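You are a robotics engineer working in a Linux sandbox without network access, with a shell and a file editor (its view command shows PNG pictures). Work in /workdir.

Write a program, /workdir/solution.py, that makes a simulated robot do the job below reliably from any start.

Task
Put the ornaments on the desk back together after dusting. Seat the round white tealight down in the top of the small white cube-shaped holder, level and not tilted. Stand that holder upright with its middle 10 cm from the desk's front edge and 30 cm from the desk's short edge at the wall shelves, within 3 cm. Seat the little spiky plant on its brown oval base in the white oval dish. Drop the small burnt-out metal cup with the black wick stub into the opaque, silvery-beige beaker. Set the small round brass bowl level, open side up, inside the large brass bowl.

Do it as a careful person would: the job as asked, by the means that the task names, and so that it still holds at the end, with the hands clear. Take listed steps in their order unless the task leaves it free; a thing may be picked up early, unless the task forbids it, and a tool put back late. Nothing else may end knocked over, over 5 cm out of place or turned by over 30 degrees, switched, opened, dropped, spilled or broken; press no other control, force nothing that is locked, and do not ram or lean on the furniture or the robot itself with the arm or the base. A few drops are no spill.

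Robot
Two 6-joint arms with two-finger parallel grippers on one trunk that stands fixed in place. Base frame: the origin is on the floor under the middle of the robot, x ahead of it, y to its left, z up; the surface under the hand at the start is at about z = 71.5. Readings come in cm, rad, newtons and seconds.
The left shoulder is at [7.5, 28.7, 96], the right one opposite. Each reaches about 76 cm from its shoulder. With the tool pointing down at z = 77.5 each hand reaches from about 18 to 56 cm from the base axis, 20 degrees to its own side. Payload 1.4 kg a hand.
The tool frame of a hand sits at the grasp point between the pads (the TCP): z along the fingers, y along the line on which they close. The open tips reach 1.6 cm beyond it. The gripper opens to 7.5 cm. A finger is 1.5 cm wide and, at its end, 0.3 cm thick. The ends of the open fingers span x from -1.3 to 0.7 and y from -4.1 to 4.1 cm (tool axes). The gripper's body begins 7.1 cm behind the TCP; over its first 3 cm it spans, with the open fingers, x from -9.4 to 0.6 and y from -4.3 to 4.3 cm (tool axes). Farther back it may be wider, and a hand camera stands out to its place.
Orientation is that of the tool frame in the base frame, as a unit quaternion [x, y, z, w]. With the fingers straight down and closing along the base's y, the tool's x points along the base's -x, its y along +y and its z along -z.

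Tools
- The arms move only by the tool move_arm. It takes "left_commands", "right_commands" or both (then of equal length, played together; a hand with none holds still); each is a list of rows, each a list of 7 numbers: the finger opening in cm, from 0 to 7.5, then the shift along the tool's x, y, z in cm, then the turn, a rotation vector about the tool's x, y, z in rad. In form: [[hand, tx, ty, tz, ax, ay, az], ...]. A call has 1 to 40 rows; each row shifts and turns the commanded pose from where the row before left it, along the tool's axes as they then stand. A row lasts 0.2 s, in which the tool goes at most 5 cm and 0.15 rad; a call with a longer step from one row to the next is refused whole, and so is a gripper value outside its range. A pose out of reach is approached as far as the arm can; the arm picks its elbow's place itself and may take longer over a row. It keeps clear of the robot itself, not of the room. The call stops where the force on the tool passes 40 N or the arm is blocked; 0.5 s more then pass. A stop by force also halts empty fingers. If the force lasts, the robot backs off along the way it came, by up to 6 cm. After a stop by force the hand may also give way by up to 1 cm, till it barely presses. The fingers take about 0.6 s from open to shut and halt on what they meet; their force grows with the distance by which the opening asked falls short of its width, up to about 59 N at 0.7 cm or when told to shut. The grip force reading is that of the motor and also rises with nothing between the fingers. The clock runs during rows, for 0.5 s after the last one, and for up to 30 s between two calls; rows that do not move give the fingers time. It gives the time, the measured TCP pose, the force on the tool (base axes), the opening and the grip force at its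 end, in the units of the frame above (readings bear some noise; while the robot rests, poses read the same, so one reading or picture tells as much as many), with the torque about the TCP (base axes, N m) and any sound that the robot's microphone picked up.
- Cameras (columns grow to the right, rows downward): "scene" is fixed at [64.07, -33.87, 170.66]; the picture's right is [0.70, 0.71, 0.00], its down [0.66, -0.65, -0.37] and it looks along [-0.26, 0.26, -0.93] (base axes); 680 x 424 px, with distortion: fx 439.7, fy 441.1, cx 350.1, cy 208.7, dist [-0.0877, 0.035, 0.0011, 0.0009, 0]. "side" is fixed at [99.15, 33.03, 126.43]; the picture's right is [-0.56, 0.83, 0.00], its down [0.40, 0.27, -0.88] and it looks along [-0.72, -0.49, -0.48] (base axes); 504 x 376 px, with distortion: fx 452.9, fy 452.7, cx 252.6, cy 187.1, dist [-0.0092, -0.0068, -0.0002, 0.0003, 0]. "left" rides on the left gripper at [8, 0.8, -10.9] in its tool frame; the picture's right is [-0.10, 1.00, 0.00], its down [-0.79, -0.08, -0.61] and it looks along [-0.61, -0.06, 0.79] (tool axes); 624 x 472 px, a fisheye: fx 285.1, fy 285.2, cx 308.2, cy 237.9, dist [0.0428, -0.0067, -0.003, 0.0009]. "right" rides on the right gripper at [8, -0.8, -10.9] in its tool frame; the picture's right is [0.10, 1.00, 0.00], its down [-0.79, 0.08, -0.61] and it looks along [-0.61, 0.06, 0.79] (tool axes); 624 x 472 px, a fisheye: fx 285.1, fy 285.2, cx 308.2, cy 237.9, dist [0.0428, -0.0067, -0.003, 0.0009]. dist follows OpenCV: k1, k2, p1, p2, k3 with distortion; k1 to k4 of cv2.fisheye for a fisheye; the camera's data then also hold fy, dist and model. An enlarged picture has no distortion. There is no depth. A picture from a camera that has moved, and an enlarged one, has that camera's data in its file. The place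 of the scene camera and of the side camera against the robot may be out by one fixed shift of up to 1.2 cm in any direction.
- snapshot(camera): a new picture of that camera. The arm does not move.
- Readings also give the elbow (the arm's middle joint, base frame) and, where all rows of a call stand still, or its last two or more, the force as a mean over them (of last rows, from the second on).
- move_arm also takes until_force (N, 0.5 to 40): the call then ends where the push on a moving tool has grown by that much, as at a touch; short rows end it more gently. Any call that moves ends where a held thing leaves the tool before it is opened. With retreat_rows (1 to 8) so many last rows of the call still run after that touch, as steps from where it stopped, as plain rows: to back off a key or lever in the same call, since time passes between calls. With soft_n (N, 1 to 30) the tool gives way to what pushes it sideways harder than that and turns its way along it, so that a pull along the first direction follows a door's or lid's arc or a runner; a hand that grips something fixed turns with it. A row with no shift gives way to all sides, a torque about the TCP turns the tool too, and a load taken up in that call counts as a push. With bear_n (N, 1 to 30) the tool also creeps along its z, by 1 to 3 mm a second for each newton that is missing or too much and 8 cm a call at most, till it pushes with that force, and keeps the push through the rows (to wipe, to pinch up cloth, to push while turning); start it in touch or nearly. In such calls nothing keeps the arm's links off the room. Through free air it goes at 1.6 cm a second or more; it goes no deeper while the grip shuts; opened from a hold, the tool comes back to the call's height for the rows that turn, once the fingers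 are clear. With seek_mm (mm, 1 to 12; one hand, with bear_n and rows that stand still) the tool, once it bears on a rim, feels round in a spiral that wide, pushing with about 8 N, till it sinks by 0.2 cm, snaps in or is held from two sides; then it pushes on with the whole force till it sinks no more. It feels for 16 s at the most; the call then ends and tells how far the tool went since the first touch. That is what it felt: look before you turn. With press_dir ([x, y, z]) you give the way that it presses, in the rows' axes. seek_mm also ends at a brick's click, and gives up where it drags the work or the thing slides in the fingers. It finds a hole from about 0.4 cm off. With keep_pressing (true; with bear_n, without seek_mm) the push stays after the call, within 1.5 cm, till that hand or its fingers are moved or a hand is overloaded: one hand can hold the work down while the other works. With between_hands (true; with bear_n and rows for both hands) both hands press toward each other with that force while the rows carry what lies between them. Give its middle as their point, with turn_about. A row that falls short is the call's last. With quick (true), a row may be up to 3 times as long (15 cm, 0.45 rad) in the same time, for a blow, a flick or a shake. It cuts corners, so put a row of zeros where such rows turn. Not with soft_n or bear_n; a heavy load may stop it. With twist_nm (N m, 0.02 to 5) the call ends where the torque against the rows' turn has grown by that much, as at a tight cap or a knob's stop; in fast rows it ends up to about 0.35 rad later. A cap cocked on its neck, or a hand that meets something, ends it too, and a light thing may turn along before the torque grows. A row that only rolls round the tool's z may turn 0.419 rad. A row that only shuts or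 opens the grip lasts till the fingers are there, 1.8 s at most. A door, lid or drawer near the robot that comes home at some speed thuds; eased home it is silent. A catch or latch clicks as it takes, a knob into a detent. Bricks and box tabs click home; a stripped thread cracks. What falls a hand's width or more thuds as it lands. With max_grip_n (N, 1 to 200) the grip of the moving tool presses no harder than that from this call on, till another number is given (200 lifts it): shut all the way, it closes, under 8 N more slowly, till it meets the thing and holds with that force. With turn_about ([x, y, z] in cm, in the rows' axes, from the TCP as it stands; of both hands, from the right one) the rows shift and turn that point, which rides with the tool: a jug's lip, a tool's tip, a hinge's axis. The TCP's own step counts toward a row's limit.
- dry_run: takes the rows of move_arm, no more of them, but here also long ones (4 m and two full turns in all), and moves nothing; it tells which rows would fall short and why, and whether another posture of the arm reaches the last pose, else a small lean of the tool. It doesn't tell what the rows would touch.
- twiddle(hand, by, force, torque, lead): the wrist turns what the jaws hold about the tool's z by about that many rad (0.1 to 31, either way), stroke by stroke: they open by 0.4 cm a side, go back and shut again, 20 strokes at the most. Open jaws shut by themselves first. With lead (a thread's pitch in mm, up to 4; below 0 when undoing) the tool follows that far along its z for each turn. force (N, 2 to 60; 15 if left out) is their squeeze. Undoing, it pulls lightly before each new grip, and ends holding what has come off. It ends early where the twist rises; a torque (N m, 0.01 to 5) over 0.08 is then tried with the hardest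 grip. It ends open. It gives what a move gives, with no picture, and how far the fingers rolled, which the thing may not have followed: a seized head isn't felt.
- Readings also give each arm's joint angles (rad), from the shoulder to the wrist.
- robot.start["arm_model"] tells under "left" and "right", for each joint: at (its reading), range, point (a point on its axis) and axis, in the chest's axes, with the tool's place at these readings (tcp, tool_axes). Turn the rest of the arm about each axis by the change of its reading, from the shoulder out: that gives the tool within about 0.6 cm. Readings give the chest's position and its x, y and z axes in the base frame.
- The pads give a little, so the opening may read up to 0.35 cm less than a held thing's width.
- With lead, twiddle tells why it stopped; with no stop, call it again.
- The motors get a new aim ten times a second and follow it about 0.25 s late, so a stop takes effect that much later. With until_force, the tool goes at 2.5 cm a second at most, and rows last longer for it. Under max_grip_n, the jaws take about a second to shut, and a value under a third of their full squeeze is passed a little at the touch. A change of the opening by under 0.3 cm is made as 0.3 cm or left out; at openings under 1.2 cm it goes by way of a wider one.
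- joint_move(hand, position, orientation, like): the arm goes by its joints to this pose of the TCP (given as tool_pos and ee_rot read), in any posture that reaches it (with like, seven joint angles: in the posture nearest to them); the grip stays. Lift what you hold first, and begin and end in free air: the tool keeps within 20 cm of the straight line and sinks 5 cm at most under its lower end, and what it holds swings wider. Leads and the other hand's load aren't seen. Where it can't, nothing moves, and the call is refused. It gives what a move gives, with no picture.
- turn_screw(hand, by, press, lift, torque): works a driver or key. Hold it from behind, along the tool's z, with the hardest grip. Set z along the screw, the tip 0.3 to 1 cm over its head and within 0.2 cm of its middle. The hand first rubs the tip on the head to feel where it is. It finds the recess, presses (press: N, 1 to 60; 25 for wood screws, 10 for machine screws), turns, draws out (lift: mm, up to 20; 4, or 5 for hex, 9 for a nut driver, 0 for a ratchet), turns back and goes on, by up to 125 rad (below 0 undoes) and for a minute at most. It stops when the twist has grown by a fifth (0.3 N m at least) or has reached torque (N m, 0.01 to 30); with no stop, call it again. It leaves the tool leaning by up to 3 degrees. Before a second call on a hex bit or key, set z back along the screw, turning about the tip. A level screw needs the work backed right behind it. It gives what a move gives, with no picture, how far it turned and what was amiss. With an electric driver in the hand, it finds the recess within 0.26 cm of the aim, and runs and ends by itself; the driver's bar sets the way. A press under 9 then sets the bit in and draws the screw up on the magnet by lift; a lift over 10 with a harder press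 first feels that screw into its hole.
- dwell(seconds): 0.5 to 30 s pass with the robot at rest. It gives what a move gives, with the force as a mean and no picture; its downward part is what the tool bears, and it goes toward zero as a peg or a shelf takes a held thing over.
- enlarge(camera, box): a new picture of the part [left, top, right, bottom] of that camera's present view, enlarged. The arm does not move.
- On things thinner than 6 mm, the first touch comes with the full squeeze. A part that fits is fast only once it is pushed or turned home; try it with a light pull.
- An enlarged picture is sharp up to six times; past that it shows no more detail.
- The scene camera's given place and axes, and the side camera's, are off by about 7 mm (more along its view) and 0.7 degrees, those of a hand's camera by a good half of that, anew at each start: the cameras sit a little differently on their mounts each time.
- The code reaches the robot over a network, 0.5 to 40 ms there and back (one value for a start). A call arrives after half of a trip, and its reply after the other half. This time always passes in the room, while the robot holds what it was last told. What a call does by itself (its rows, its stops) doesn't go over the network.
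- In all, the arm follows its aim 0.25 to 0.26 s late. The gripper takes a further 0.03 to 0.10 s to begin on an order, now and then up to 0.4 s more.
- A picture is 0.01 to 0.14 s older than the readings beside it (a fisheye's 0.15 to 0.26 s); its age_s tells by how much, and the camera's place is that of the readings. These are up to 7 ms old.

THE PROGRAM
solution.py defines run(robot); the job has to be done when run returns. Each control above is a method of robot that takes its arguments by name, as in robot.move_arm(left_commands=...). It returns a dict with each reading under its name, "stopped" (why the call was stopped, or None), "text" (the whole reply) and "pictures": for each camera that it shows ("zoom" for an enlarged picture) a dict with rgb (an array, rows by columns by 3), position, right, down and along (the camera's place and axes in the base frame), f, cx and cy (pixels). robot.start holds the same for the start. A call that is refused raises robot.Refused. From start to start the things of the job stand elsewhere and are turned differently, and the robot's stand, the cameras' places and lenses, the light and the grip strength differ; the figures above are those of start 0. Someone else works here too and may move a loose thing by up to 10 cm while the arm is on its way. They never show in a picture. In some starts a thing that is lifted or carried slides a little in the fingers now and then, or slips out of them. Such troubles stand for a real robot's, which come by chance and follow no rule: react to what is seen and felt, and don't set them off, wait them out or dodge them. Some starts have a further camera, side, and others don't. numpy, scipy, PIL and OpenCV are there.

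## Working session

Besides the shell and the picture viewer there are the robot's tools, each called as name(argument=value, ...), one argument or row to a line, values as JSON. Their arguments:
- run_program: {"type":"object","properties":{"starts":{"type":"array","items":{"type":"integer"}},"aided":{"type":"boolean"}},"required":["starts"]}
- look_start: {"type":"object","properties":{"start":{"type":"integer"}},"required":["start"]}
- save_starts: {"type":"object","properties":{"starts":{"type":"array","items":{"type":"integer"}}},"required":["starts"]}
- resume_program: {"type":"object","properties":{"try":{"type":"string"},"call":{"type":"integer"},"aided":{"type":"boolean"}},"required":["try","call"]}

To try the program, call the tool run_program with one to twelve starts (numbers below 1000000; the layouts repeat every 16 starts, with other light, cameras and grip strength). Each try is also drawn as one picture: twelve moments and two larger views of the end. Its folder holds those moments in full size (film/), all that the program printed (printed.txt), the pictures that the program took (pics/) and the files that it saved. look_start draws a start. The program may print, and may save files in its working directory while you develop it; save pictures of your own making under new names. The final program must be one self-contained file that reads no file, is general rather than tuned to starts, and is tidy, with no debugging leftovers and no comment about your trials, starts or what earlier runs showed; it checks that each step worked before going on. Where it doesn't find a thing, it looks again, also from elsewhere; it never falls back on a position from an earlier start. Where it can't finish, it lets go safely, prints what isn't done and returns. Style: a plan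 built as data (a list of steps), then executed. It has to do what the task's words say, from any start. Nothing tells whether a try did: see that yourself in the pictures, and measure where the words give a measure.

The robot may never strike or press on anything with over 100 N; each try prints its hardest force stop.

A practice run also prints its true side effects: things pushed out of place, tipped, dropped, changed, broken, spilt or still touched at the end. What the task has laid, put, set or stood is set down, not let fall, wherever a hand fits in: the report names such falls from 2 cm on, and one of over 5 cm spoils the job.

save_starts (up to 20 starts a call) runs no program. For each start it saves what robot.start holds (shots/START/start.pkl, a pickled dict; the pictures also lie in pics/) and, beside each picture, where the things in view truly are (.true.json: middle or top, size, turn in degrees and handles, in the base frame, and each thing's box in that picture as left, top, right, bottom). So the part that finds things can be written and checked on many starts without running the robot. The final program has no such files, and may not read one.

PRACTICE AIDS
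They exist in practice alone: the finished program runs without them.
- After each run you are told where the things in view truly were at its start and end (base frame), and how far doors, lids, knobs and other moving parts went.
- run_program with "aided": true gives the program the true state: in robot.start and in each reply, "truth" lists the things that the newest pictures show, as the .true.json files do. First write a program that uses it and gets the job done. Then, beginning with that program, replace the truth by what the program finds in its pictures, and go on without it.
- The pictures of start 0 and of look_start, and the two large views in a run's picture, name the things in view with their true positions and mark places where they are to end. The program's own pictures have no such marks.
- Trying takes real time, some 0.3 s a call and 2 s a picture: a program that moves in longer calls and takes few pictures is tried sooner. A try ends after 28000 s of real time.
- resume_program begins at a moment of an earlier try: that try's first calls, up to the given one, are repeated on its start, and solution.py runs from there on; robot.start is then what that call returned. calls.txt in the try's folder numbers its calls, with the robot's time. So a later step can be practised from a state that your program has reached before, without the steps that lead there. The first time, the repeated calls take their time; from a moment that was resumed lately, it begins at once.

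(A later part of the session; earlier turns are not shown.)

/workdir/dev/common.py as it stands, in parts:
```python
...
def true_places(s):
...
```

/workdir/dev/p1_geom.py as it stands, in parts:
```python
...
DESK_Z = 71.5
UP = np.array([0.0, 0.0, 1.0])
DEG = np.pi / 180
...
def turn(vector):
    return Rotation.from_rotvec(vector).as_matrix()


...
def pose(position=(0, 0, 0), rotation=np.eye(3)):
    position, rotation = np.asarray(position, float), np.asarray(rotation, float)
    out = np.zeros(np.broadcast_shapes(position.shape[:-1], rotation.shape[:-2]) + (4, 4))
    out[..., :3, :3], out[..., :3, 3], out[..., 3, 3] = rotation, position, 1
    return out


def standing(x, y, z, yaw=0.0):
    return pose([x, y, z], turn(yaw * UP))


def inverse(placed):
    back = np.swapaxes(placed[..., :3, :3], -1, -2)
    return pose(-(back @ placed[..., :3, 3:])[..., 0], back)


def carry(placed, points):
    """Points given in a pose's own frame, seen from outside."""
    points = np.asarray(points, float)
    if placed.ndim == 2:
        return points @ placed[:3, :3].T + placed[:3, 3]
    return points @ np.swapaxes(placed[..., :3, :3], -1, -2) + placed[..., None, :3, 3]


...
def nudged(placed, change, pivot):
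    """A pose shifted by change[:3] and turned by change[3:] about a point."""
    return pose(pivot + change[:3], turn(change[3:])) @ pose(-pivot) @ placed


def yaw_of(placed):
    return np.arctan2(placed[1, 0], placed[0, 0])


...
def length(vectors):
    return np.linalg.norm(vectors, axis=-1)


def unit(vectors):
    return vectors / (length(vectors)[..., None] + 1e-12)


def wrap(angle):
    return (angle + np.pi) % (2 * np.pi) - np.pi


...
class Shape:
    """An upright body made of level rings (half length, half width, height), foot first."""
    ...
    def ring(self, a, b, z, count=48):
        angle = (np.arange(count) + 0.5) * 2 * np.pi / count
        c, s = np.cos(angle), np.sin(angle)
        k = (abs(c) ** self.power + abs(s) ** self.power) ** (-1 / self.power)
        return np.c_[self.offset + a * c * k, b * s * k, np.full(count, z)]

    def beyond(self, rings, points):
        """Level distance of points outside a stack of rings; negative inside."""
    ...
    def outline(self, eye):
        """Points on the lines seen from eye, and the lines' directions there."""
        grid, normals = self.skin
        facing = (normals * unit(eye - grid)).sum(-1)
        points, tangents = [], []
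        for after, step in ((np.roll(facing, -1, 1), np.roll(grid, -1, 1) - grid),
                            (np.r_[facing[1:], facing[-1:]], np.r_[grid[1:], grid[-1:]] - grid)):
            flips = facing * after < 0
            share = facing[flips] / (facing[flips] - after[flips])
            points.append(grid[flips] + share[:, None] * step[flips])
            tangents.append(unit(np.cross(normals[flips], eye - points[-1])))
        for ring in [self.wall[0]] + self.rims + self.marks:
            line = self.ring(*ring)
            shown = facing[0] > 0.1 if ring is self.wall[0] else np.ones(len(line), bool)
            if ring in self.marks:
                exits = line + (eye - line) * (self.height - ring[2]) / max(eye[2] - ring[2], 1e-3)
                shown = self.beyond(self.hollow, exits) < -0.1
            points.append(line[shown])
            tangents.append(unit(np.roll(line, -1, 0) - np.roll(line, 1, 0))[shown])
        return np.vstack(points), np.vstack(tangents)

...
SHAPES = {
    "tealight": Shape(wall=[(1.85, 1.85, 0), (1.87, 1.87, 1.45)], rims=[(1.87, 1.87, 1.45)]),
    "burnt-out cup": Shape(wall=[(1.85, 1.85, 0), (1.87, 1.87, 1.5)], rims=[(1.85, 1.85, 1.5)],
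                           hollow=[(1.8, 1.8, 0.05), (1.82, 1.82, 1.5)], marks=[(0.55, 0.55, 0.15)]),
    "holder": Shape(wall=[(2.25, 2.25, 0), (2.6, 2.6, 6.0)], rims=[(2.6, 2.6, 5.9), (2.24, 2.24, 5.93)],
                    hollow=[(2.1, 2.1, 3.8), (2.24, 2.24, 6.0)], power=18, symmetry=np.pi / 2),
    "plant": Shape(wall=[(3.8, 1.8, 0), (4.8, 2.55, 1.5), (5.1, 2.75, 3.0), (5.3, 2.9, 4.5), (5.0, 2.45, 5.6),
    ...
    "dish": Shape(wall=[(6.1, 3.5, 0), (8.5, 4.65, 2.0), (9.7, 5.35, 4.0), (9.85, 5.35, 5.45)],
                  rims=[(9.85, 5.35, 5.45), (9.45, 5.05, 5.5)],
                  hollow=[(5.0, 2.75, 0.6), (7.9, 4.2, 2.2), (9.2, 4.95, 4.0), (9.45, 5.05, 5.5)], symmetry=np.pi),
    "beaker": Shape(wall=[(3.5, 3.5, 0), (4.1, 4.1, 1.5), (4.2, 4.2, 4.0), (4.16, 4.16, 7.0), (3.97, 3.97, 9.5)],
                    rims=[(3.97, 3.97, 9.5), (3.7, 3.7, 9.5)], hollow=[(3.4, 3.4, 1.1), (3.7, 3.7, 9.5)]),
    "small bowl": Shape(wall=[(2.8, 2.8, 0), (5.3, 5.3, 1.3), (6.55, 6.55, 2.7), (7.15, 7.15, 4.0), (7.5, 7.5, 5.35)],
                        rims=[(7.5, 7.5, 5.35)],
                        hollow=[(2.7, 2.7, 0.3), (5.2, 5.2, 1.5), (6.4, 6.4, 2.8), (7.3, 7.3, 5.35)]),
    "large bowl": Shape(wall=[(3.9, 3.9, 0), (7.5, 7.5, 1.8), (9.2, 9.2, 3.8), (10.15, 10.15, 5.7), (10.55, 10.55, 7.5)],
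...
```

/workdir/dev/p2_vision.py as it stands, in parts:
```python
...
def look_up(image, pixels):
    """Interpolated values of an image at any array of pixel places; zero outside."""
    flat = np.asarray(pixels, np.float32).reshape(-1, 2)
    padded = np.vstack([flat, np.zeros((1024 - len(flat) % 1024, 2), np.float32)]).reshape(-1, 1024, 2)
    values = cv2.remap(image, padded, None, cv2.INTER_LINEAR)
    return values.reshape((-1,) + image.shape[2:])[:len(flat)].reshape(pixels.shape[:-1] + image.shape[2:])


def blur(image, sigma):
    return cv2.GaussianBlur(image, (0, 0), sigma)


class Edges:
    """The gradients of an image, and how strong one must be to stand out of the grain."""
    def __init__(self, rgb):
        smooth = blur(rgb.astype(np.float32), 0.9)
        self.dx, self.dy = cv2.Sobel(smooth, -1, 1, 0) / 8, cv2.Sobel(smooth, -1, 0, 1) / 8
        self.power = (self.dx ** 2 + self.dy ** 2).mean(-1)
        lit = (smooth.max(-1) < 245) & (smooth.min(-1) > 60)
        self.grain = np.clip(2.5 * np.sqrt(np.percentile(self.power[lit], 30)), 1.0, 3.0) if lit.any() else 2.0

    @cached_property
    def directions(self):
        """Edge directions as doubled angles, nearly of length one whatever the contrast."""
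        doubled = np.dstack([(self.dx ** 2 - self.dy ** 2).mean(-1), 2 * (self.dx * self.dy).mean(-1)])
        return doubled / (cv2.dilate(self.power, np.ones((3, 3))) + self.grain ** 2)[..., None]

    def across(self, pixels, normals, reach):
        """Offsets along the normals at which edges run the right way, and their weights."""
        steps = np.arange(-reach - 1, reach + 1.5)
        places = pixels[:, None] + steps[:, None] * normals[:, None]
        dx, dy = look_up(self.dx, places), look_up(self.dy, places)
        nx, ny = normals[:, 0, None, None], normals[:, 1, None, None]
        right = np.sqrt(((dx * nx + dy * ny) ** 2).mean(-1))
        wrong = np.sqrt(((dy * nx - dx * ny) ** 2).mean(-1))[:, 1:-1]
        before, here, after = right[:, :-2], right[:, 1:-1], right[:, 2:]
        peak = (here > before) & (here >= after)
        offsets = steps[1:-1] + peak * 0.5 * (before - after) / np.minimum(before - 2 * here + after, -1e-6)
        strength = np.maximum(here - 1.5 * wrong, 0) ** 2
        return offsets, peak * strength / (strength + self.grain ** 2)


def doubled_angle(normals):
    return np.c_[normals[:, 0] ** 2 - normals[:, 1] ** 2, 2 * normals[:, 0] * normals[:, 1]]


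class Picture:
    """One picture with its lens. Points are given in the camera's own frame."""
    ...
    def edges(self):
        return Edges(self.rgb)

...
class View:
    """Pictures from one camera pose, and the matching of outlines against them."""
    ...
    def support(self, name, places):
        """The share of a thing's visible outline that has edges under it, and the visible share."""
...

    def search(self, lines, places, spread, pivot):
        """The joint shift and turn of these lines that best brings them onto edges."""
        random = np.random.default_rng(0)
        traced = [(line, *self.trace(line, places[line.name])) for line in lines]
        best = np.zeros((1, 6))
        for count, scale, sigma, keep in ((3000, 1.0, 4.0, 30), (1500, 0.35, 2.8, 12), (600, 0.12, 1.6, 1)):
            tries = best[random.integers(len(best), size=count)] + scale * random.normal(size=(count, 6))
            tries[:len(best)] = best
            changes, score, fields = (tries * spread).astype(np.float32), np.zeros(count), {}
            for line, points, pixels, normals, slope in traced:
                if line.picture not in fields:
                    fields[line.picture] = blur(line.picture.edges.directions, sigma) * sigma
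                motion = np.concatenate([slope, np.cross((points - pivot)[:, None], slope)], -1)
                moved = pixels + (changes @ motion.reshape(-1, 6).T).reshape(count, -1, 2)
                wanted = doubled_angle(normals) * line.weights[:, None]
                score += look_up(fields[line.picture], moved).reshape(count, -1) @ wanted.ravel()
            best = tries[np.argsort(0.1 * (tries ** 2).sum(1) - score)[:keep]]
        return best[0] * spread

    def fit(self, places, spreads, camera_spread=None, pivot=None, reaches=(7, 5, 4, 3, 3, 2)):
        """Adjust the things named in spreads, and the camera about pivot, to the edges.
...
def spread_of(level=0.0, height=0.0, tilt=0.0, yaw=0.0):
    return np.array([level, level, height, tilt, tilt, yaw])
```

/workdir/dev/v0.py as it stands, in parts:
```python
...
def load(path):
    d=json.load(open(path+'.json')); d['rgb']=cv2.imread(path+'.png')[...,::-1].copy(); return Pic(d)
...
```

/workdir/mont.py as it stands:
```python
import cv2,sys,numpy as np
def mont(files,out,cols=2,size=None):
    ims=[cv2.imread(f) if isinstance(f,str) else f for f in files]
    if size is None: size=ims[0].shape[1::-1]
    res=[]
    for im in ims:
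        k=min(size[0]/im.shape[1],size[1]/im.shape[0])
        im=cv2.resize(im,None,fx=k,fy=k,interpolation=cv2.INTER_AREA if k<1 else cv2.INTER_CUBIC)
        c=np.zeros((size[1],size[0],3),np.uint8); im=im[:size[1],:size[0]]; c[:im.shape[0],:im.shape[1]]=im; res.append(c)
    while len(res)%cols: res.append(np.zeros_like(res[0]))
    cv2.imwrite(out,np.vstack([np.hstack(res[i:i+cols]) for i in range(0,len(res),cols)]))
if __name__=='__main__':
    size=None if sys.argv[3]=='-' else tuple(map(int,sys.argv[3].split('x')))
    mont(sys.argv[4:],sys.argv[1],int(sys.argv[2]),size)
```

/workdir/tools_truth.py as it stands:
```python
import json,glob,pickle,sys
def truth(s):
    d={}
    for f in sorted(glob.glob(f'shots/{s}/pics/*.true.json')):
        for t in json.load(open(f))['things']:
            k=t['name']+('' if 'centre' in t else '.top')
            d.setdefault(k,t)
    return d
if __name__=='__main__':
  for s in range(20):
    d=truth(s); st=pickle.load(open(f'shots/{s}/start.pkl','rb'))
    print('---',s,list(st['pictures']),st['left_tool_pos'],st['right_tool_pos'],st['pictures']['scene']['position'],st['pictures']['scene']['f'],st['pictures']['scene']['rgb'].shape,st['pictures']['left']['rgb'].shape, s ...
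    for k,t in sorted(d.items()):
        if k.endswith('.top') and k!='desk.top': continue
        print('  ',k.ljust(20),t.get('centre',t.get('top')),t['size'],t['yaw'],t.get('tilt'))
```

View /workdir/pics/a.png

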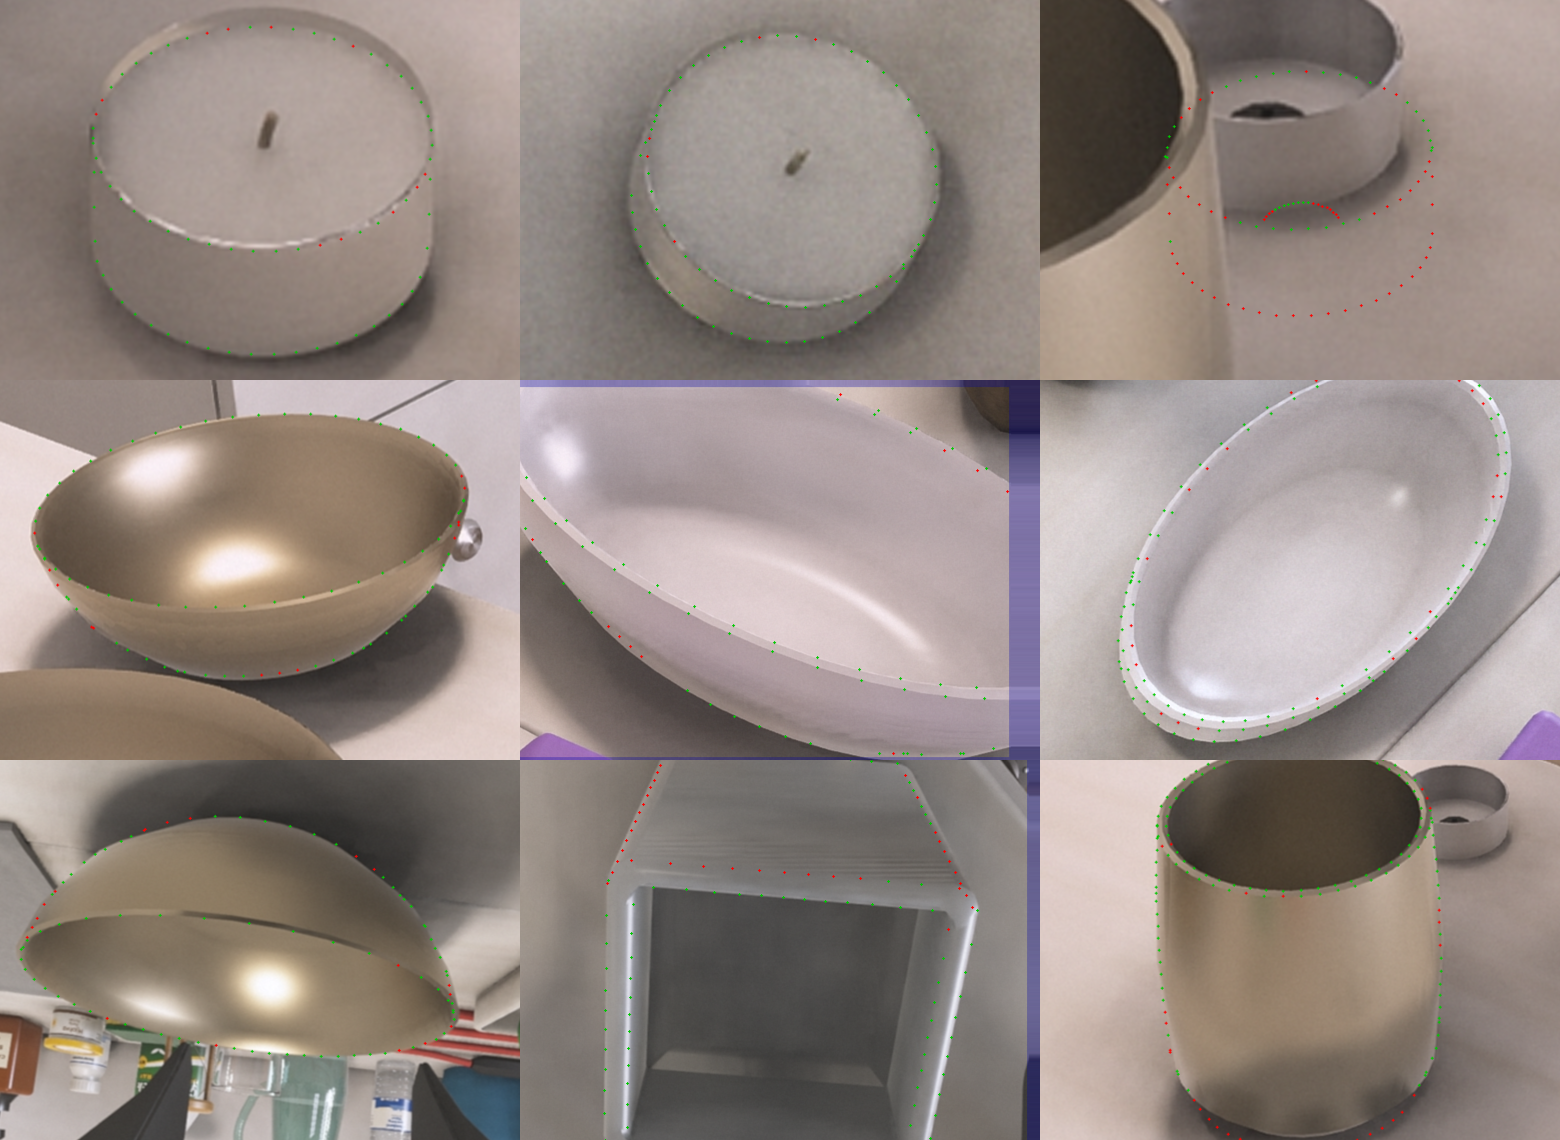

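```bash
cd /workdir; python3 - <<'E'
s=open('dev/p1_geom.py').read()
s=s.replace('''Shape(wall=[(1.85, 1.85, 0), (1.87, 1.87, 1.45)], rims=[(1.87, 1.87, 1.45)]),''','''Shape(wall=[(1.86, 1.86, 0), (1.89, 1.89, 1.5)], rims=[(1.88, 1.88, 1.5)],
                      hollow=[(1.84, 1.84, 1.27), (1.85, 1.85, 1.5)], marks=[(1.84, 1.84, 1.27)]),''')
s=s.replace('''hollow=[(2.1, 2.1, 3.8), (2.24, 2.24, 6.0)], power=18,''','''hollow=[(2.1, 2.1, 3.8), (2.24, 2.24, 6.0)], marks=[(2.1, 2.1, 3.9)],
                    power=18,''')
s=s.replace("(3.5, 3.5, 0), (4.1, 4.1, 1.5)","(3.2, 3.2, 0), (4.0, 4.0, 1.5)").replace("(6.55, 6.55, 2.7), (7.15, 7.15, 4.0)","(6.4, 6.4, 2.7), (7.0, 7.0, 4.0)").replace("(5.3, 5.3, 1.3)","(5.2, 5.2, 1.3)").replace("(5.2, 5.2, 1.5), (6.4, 6.4, 2.8)","(5.1, 5.1, 1.5), (6.25, 6.25, 2.8)")
s=s.replace("(9.45, 5.05, 5.5)","(9.5, 5.1, 5.5)")
s=s.replace("shown = self.beyond(self.hollow, exits) < -0.1","shown = self.beyond(self.hollow, exits) < -0.12")
open('dev/p1_geom.py','w').write(s)
E
cat > dev/p3_survey.py <<'E'
# ---------------------------------------------------------------- finding things

CONTAINERS = {"tealight": "holder", "plant": "dish", "burnt-out cup": "beaker", "small bowl": "large bowl"}
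SEARCH_ORDER = ["large bowl", "dish", "beaker", "holder", "small bowl", "plant", "burnt-out cup", "tealight"]
WORK_AREA = (15.0, 75.0, -65.0, 60.0)             # least and greatest x and y within the arms' reach

# Brightness and warmth (1 - blue / red) of a thing's top, relative to the desk's colour.
LOOKS = {"tealight": ((0.5, 1.4), (-0.2, 0.15)), "burnt-out cup": ((0.35, 1.4), (-0.2, 0.15)),
         "holder": ((0.25, 1.3), (-0.25, 0.15)), "dish": ((0.25, 1.3), (-0.25, 0.6)),
         "beaker": ((0.1, 0.85), (0.1, 0.55)), "plant": ((0.1, 0.65), (0.25, 0.8)),
         "small bowl": ((0.25, 1.1), (0.13, 0.55)), "large bowl": ((0.25, 1.1), (0.13, 0.55))}


class Overhead:
    """A view redrawn as seen from straight above, where level rims keep their shape."""

    def __init__(self, view, per_cm, area=WORK_AREA):
        self.eye, self.per_cm, self.origin = view.camera[:3, 3], per_cm, np.array(area[::2])
        x, y = np.meshgrid(np.arange(*area[:2], 1 / per_cm), np.arange(*area[2:], 1 / per_cm))
        rgb = view.colours(np.dstack([x, y, np.full(x.shape, DESK_Z)]))
        shown = cv2.erode(np.isfinite(rgb[..., 0]).astype(np.uint8), np.ones((9, 9)))
        self.rgb = np.nan_to_num(rgb)
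        self.directions = blur(Edges(self.rgb).directions * shown[..., None], 1.2)

    def matches(self, points, tangents, weights, height, yaws, count, apart):
        """The best places (x, y, yaw) for a level line drawing at this height above the desk."""
        scale = (self.eye[2] - DESK_Z) / (self.eye[2] - DESK_Z - height)
        half = int(length(points[:, :2]).max() * scale * self.per_cm) + 2
        scores = []
        for yaw in yaws:
            spin = turn(yaw * UP)[:2, :2]
            column, row = (half + points[:, :2] @ spin.T * scale * self.per_cm).round().astype(int).T
            stencil = np.zeros((2 * half + 1, 2 * half + 1, 2), np.float32)
            np.add.at(stencil, (row, column), -doubled_angle(tangents[:, :2] @ spin.T) * weights[:, None])
            scores.append(sum(cv2.filter2D(self.directions[..., i], -1, stencil[..., i], borderType=cv2.BORDER_CONSTANT)
                              for i in (0, 1)))
        best, which = np.max(scores, 0), np.argmax(scores, 0)
        found = []
        for _ in range(count):
            row, column = np.unravel_index(best.argmax(), best.shape)
            seen_at = self.origin + np.array([column, row]) / self.per_cm
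            found.append((*(self.eye[:2] + (seen_at - self.eye[:2]) / scale), yaws[which[row, column]]))
            cv2.circle(best, (int(column), int(row)), int(apart * self.per_cm), -1e9, -1)
        return found


def median_colour(view, points):
    colours = view.colours(points)
    colours = colours[np.isfinite(colours[:, 0])]
    return np.median(colours, 0) + 1 if len(colours) else np.full(3, np.nan)


def find_desk(view):
    """The pose of the corner where the front edge meets the short edge at the shelves."""
    front, side = np.arange(-60, 15, 0.5), np.arange(-12, 35, 0.5)
    points = np.r_[np.outer(front, [0, 1]), np.outer(side, [1, 0])]
    tangents = np.r_[np.tile([0, 1], (len(front), 1)), np.tile([1, 0], (len(side), 1))]
    weights = np.r_[np.where(front < 0, 1.0, -2.0), np.where(side > 0, 2.0, -1.0)]
    overhead = Overhead(view, 3, (0.0, 90.0, -70.0, 80.0))
    strip = np.outer(np.arange(-50.0, -1), [0, 1, 0])
    best, found = 0.45, None
    for x, y, yaw in overhead.matches(points, tangents, weights, 0, np.arange(-12, 12.1, 1) * DEG, 12, 2.5):
        trial = {"desk": standing(x, y, DESK_Z, yaw)}
        view.fit(trial, {"desk": spread_of(1, yaw=2 * DEG)}, reaches=(4, 3, 2))
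        top, floor = (view.colours(carry(trial["desk"], strip + [off, 0, 0])).mean(1) for off in (1.2, -1.2))
        backed, shown = view.support("desk", trial)
        corner_shown = np.isfinite(view.colours(carry(trial["desk"], [[12, 0, 0], [0, -8, 0]]))).all()
        score = backed * min(1, 1.3 * np.sum(top > 1.15 * floor) / max(np.isfinite(top).sum(), 20))
        if corner_shown and shown > 0.3 and score > best:
            best, found = score, trial["desk"]
    return found


def desk_colour(view, places):
    grid = np.array(list(product(np.arange(2.0, 26), np.arange(-90.0, -2), [0])))
    return median_colour(view, carry(places["desk"], grid))


def tints(view, points, desk):
    colour = median_colour(view, points) / desk
    return colour.mean(), 1 - colour[2] / colour[0]


def has_dark_middle(view, placed):
    shape = SHAPES["burnt-out cup"]
    middle, around = (median_colour(view, carry(placed, shape.ring(r, r, 0.2))).mean() for r in (0.3, 1.0))
    return middle < 0.65 * around


def looks_right(view, name, placed, desk):
    shape = SHAPES[name]
    a, b, z = shape.rims[-1] if shape.rims else shape.wall[3]
    top = np.vstack([shape.ring(a * share, b * share, z) for share in (0.5, 0.7, 0.85)])
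    if not all(low <= value <= high for value, (low, high) in zip(tints(view, carry(placed, top), desk), LOOKS[name])):
        return False
    return name not in ("tealight", "burnt-out cup") or has_dark_middle(view, placed) == (name == "burnt-out cup")


def with_tuft_turned_right(view, placed, desk):
    """The plant's pose with +x at the end that has the spikes."""
    tuft = SHAPES["plant"].tuft
    points = np.vstack([tuft.ring(r, r, z, 12) for z in np.arange(7, 10.6, 0.5) for r in (0.3, 0.15 * z - 0.6)])

    def spikiness(trial):
        r, g, b = (np.nan_to_num(view.colours(carry(trial, points)), nan=255) / desk + 1e-3).T
        return np.mean((g / r > 0.92) & (b / g < 0.85))

    return max((placed, placed @ standing(0, 0, 0, np.pi)), key=spikiness)


def seated_in(name, placed):
    """The pose of something in the middle of a container's floor."""
    return placed @ pose(UP * SHAPES[name].floor)


def is_in(name, places):
    """Whether a thing is above the hollow of its container."""
    container = CONTAINERS.get(name)
    if container not in places or name not in places:
        return False
    shape = SHAPES[container]
    foot = carry(inverse(places[container]), places[name][:3, 3])
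    return shape.beyond(shape.hollow, np.r_[foot[:2], shape.height]) < -0.5


def collides(name, places):
    """Whether a thing would stand inside another one that is not meant for it."""
    shape = SHAPES[name]
    middle = places[name][:3, 3] + UP * shape.height / 2
    return any(SHAPES[other].beyond(SHAPES[other].wall, carry(inverse(placed), middle)) < 0.5
               for other, placed in places.items() if other not in (name, "desk", CONTAINERS.get(name)))


def find_thing(view, overhead, name, places):
    """The best pose for a thing on the desk or in its container, or None."""
    shape, desk = SHAPES[name], desk_colour(view, places)
    a, b, z = shape.rims[-1] if shape.rims else shape.wall[3]
    rim = np.vstack([shape.ring(*ring, 96) for ring in shape.rims or [(a, b, z)]])
    tangents = unit(np.roll(rim, -1, 0) - np.roll(rim, 1, 0))
    yaws = np.arange(0, shape.symmetry + 1e-6, 0.5 / a)
    guesses = [standing(x, y, DESK_Z, yaw) for x, y, yaw in
               overhead.matches(rim, tangents, np.ones(len(rim)), z, yaws, 14 if a < 6 else 5, 1.5)]
    container = CONTAINERS.get(name)
    if container in places:
        guesses.append(seated_in(container, places[container]))
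    best, found = 0.4, None
    for guess in guesses:
        trial = {**places, name: guess}
        x, y, _ = carry(inverse(places["desk"]), guess[:3, 3])
        if x < -1 or y > 1 or collides(name, trial):
            continue
        if is_in(name, trial):
            trial[name][2, 3] = places[container][2, 3] + SHAPES[container].floor
        freedom = spread_of(0.7, yaw=8 * DEG * bool(shape.symmetry))
        lines, pivot = view.lines(name, trial), guess[:3, 3]
        trial[name] = nudged(trial[name], view.search(lines, trial, freedom, pivot, 0.2), pivot)
        view.fit(trial, {name: freedom}, reaches=(4, 3, 2))
        backed, shown = view.support(name, trial)
        if DEBUG: DEBUG(name, trial, backed, shown, view, desk)
        if shown > 0.4 and backed > best and looks_right(view, name, trial[name], desk):
            best, found = backed, trial[name]
    return with_tuft_turned_right(view, found, desk) if name == "plant" and found is not None else found


DEBUG = None
E
python3 - <<'E'
s=open('/workdir/dev/p2_vision.py').read()
s=s.replace("def search(self, lines, places, spread, pivot):","def search(self, lines, places, spread, pivot, effort=1.0):")
s=s.replace("            tries = best[","            count = int(count * effort)\n            tries = best[")
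s=s.replace('''                if line.picture not in fields:
                    fields[line.picture] = blur(line.picture.edges.directions, sigma) * sigma
''','').replace("changes, score, fields = (tries * spread).astype(np.float32), np.zeros(count), {}","changes, score = tries * spread, np.zeros(count)")
s=s.replace("look_up(fields[line.picture], moved)","look_up(line.picture.edges.widened(sigma), moved)")
s=s.replace('''    def across(self''','''    def widened(self, sigma):
        if sigma not in self.blurred:
            self.blurred[sigma] = blur(self.directions, sigma) * sigma
        return self.blurred[sigma]

    def across(self''').replace("if lit.any() else 2.0\n","if lit.any() else 2.0\n        self.blurred = {}\n")
open('/workdir/dev/p2_vision.py','w').write(s)
E
cat > dev/t7.py <<'E'
from common import *
import common
for s in range(1,13):
    L=pickle.load(open(f'runs/005_start{s}/log.pkl','rb'))['log']; T=true_places(s); t=time.time()
    raw=Picture(L[0]['pic']); v=View([raw],raw.stated_pose.copy()); d=find_desk(v)
    if d is None: print(s,'no desk'); continue
    pl={'desk':d}; v=View([Picture(l['pic']) for l in L[1:10]],v.camera); ov=Overhead(v,8); off=d[:2,3]-T['desk'][:2,3]
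    rec={}
    def dbg(n,tr,b,sh,view,desk):
        e=length(tr[n][:2,3]-T[n][:2,3]-off); shape=SHAPES[n]; a,bb,z=shape.rims[-1] if shape.rims else shape.wall[3]
        ti=tints(view,carry(tr[n],np.vstack([shape.ring(a*k,bb*k,z) for k in (.5,.7,.85)])),desk)
        rec.setdefault(n,[]).append((e<2,b,sh,ti,looks_right(view,n,tr[n],desk)))
    common.DEBUG=dbg; out=[]
    for n in SEARCH_ORDER:
        p=find_thing(v,ov,n,pl)
        if p is not None: pl[n]=p
        good=[r for r in rec[n] if r[0]]; bad=[r[1] for r in rec[n] if not r[0] and r[4] and r[2]>.4]
        g=max(good,key=lambda r:r[1]) if good else None
        ok=p is not None and length(p[:2,3]-T[n][:2,3]-off)<2 and (n!='plant' or abs(wrap(yaw_of(p)-yaw_of(T[n])))<.2)
        out.append(f"{n[:5]}{'' if ok else '!!!'} "+(f"{g[1]:.2f}/{max(bad+[0]):.2f} ({g[3][0]:.2f},{g[3][1]:.2f})" if g else 'none'))
    print(s,off.round(1),' '.join(out),round(time.time()-t,1))
E
python3 dev/t7.py
```

```text
1 [-0.8 -1.5] large 0.62/0.43 (0.54,0.25) dish 0.72/0.37 (1.04,-0.04) beake 0.78/0.40 (0.49,0.17) holde 0.88/0.36 (0.78,0.01) small 0.79/0.26 (0.51,0.25) plant 0.53/0.00 (0.47,0.32) burnt 0.89/0.00 (1.14,-0.10) teali 0.84/0.46 (1.07,-0.04) 5.3
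2 [ 0.  -1.4] large 0.60/0.45 (0.49,0.26) dish 0.71/0.45 (0.97,-0.02) beake 0.87/0.38 (0.50,0.18) holde 0.98/0.27 (0.75,0.01) small 0.81/0.55 (0.51,0.25) plant!!! 0.61/0.00 (0.57,0.31) burnt 0.80/0.00 (1.13,-0.08) teali 0.93/0.49 (1.03,-0.02) 5.1
3 [-1.1 -0.3] large 0.83/0.45 (0.54,0.23) dish 0.70/0.44 (0.99,-0.03) beake 0.84/0.29 (0.50,0.16) holde 0.96/0.24 (0.88,-0.00) small 0.93/0.56 (0.53,0.23) plant!!! none burnt 0.83/0.00 (1.13,-0.05) teali 0.84/0.63 (1.09,-0.05) 4.8
4 [1.  1.3] large 0.58/0.51 (0.48,0.23) dish 0.74/0.45 (0.97,-0.03) beake 0.76/0.33 (0.47,0.14) holde 0.98/0.31 (0.75,-0.01) small 0.87/0.29 (0.51,0.22) plant!!! none burnt 0.91/0.00 (1.29,-0.10) teali 0.98/0.53 (1.01,-0.01) 5.0
5 [0.2 1.9] large 0.75/0.34 (0.54,0.23) dish 0.63/0.42 (1.06,-0.05) beake 0.87/0.25 (0.47,0.17) holde 0.90/0.27 (0.82,-0.00) small 0.82/0.42 (0.49,0.24) plant!!! none burnt 0.83/0.00 (1.19,-0.12) teali 0.92/0.52 (1.03,-0.02) 4.9
6 [1.9 0. ] large 0.73/0.51 (0.50,0.26) dish 0.61/0.45 (0.98,-0.01) beake!!! none holde 0.83/0.34 (0.86,0.01) small 0.89/0.64 (0.53,0.24) plant!!! 0.47/0.58 (0.43,0.31) burnt 0.91/0.00 (1.06,0.00) teali 0.85/0.49 (1.02,-0.02) 5.1
7 [ 0.1 -1. ] large 0.95/0.44 (0.53,0.24) dish 0.68/0.43 (1.00,-0.02) beake 0.86/0.37 (0.47,0.17) holde 0.87/0.29 (0.74,0.01) small 0.94/0.68 (0.51,0.25) plant!!! none burnt 0.77/0.00 (1.10,-0.17) teali 0.74/0.47 (0.97,0.02) 5.0
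8 [-1.2 -1.3] large 0.82/0.47 (0.49,0.24) dish 0.65/0.00 (1.03,-0.04) beake 0.80/0.33 (0.49,0.15) holde 0.85/0.29 (0.79,-0.00) small 0.91/0.29 (0.50,0.23) plant 0.81/0.53 (0.50,0.31) burnt 0.92/0.00 (1.13,-0.10) teali 0.77/0.67 (0.98,-0.01) 5.0
9 [0.3 0. ] large 0.67/0.45 (0.55,0.26) dish 0.74/0.43 (1.06,-0.05) beake 0.85/0.30 (0.47,0.16) holde 0.86/0.27 (0.76,-0.00) small 0.87/0.67 (0.52,0.25) plant!!! none burnt!!! 0.64/0.00 (1.16,-0.09) teali 0.80/0.70 (0.99,0.00) 4.6
10 [-0.1  1. ] large 0.85/0.41 (0.53,0.23) dish 0.69/0.43 (1.01,-0.03) beake 0.84/0.39 (0.36,0.16) holde 0.92/0.29 (0.79,0.02) small 0.86/0.59 (0.54,0.23) plant!!! none burnt 0.82/0.00 (1.15,-0.08) teali 0.89/0.59 (1.02,-0.01) 5.0
11 [-2.7 -0.3] large 0.68/0.55 (0.53,0.23) dish 0.64/0.45 (0.98,-0.03) beake 0.83/0.34 (0.48,0.16) holde 0.89/0.27 (0.85,-0.01) small 0.76/0.57 (0.49,0.23) plant!!! none burnt 0.85/0.00 (1.11,-0.04) teali 0.97/0.57 (1.07,-0.04) 4.6
12 [ 2.  -1.3] large 0.61/0.54 (0.56,0.25) dish 0.69/0.45 (1.01,-0.03) beake 0.81/0.42 (0.53,0.18) holde 0.70/0.36 (0.89,0.01) small 0.78/0.55 (0.51,0.26) plant!!! none burnt 0.74/0.00 (1.10,-0.08) teali 0.91/0.50 (1.05,-0.03) 4.9
```

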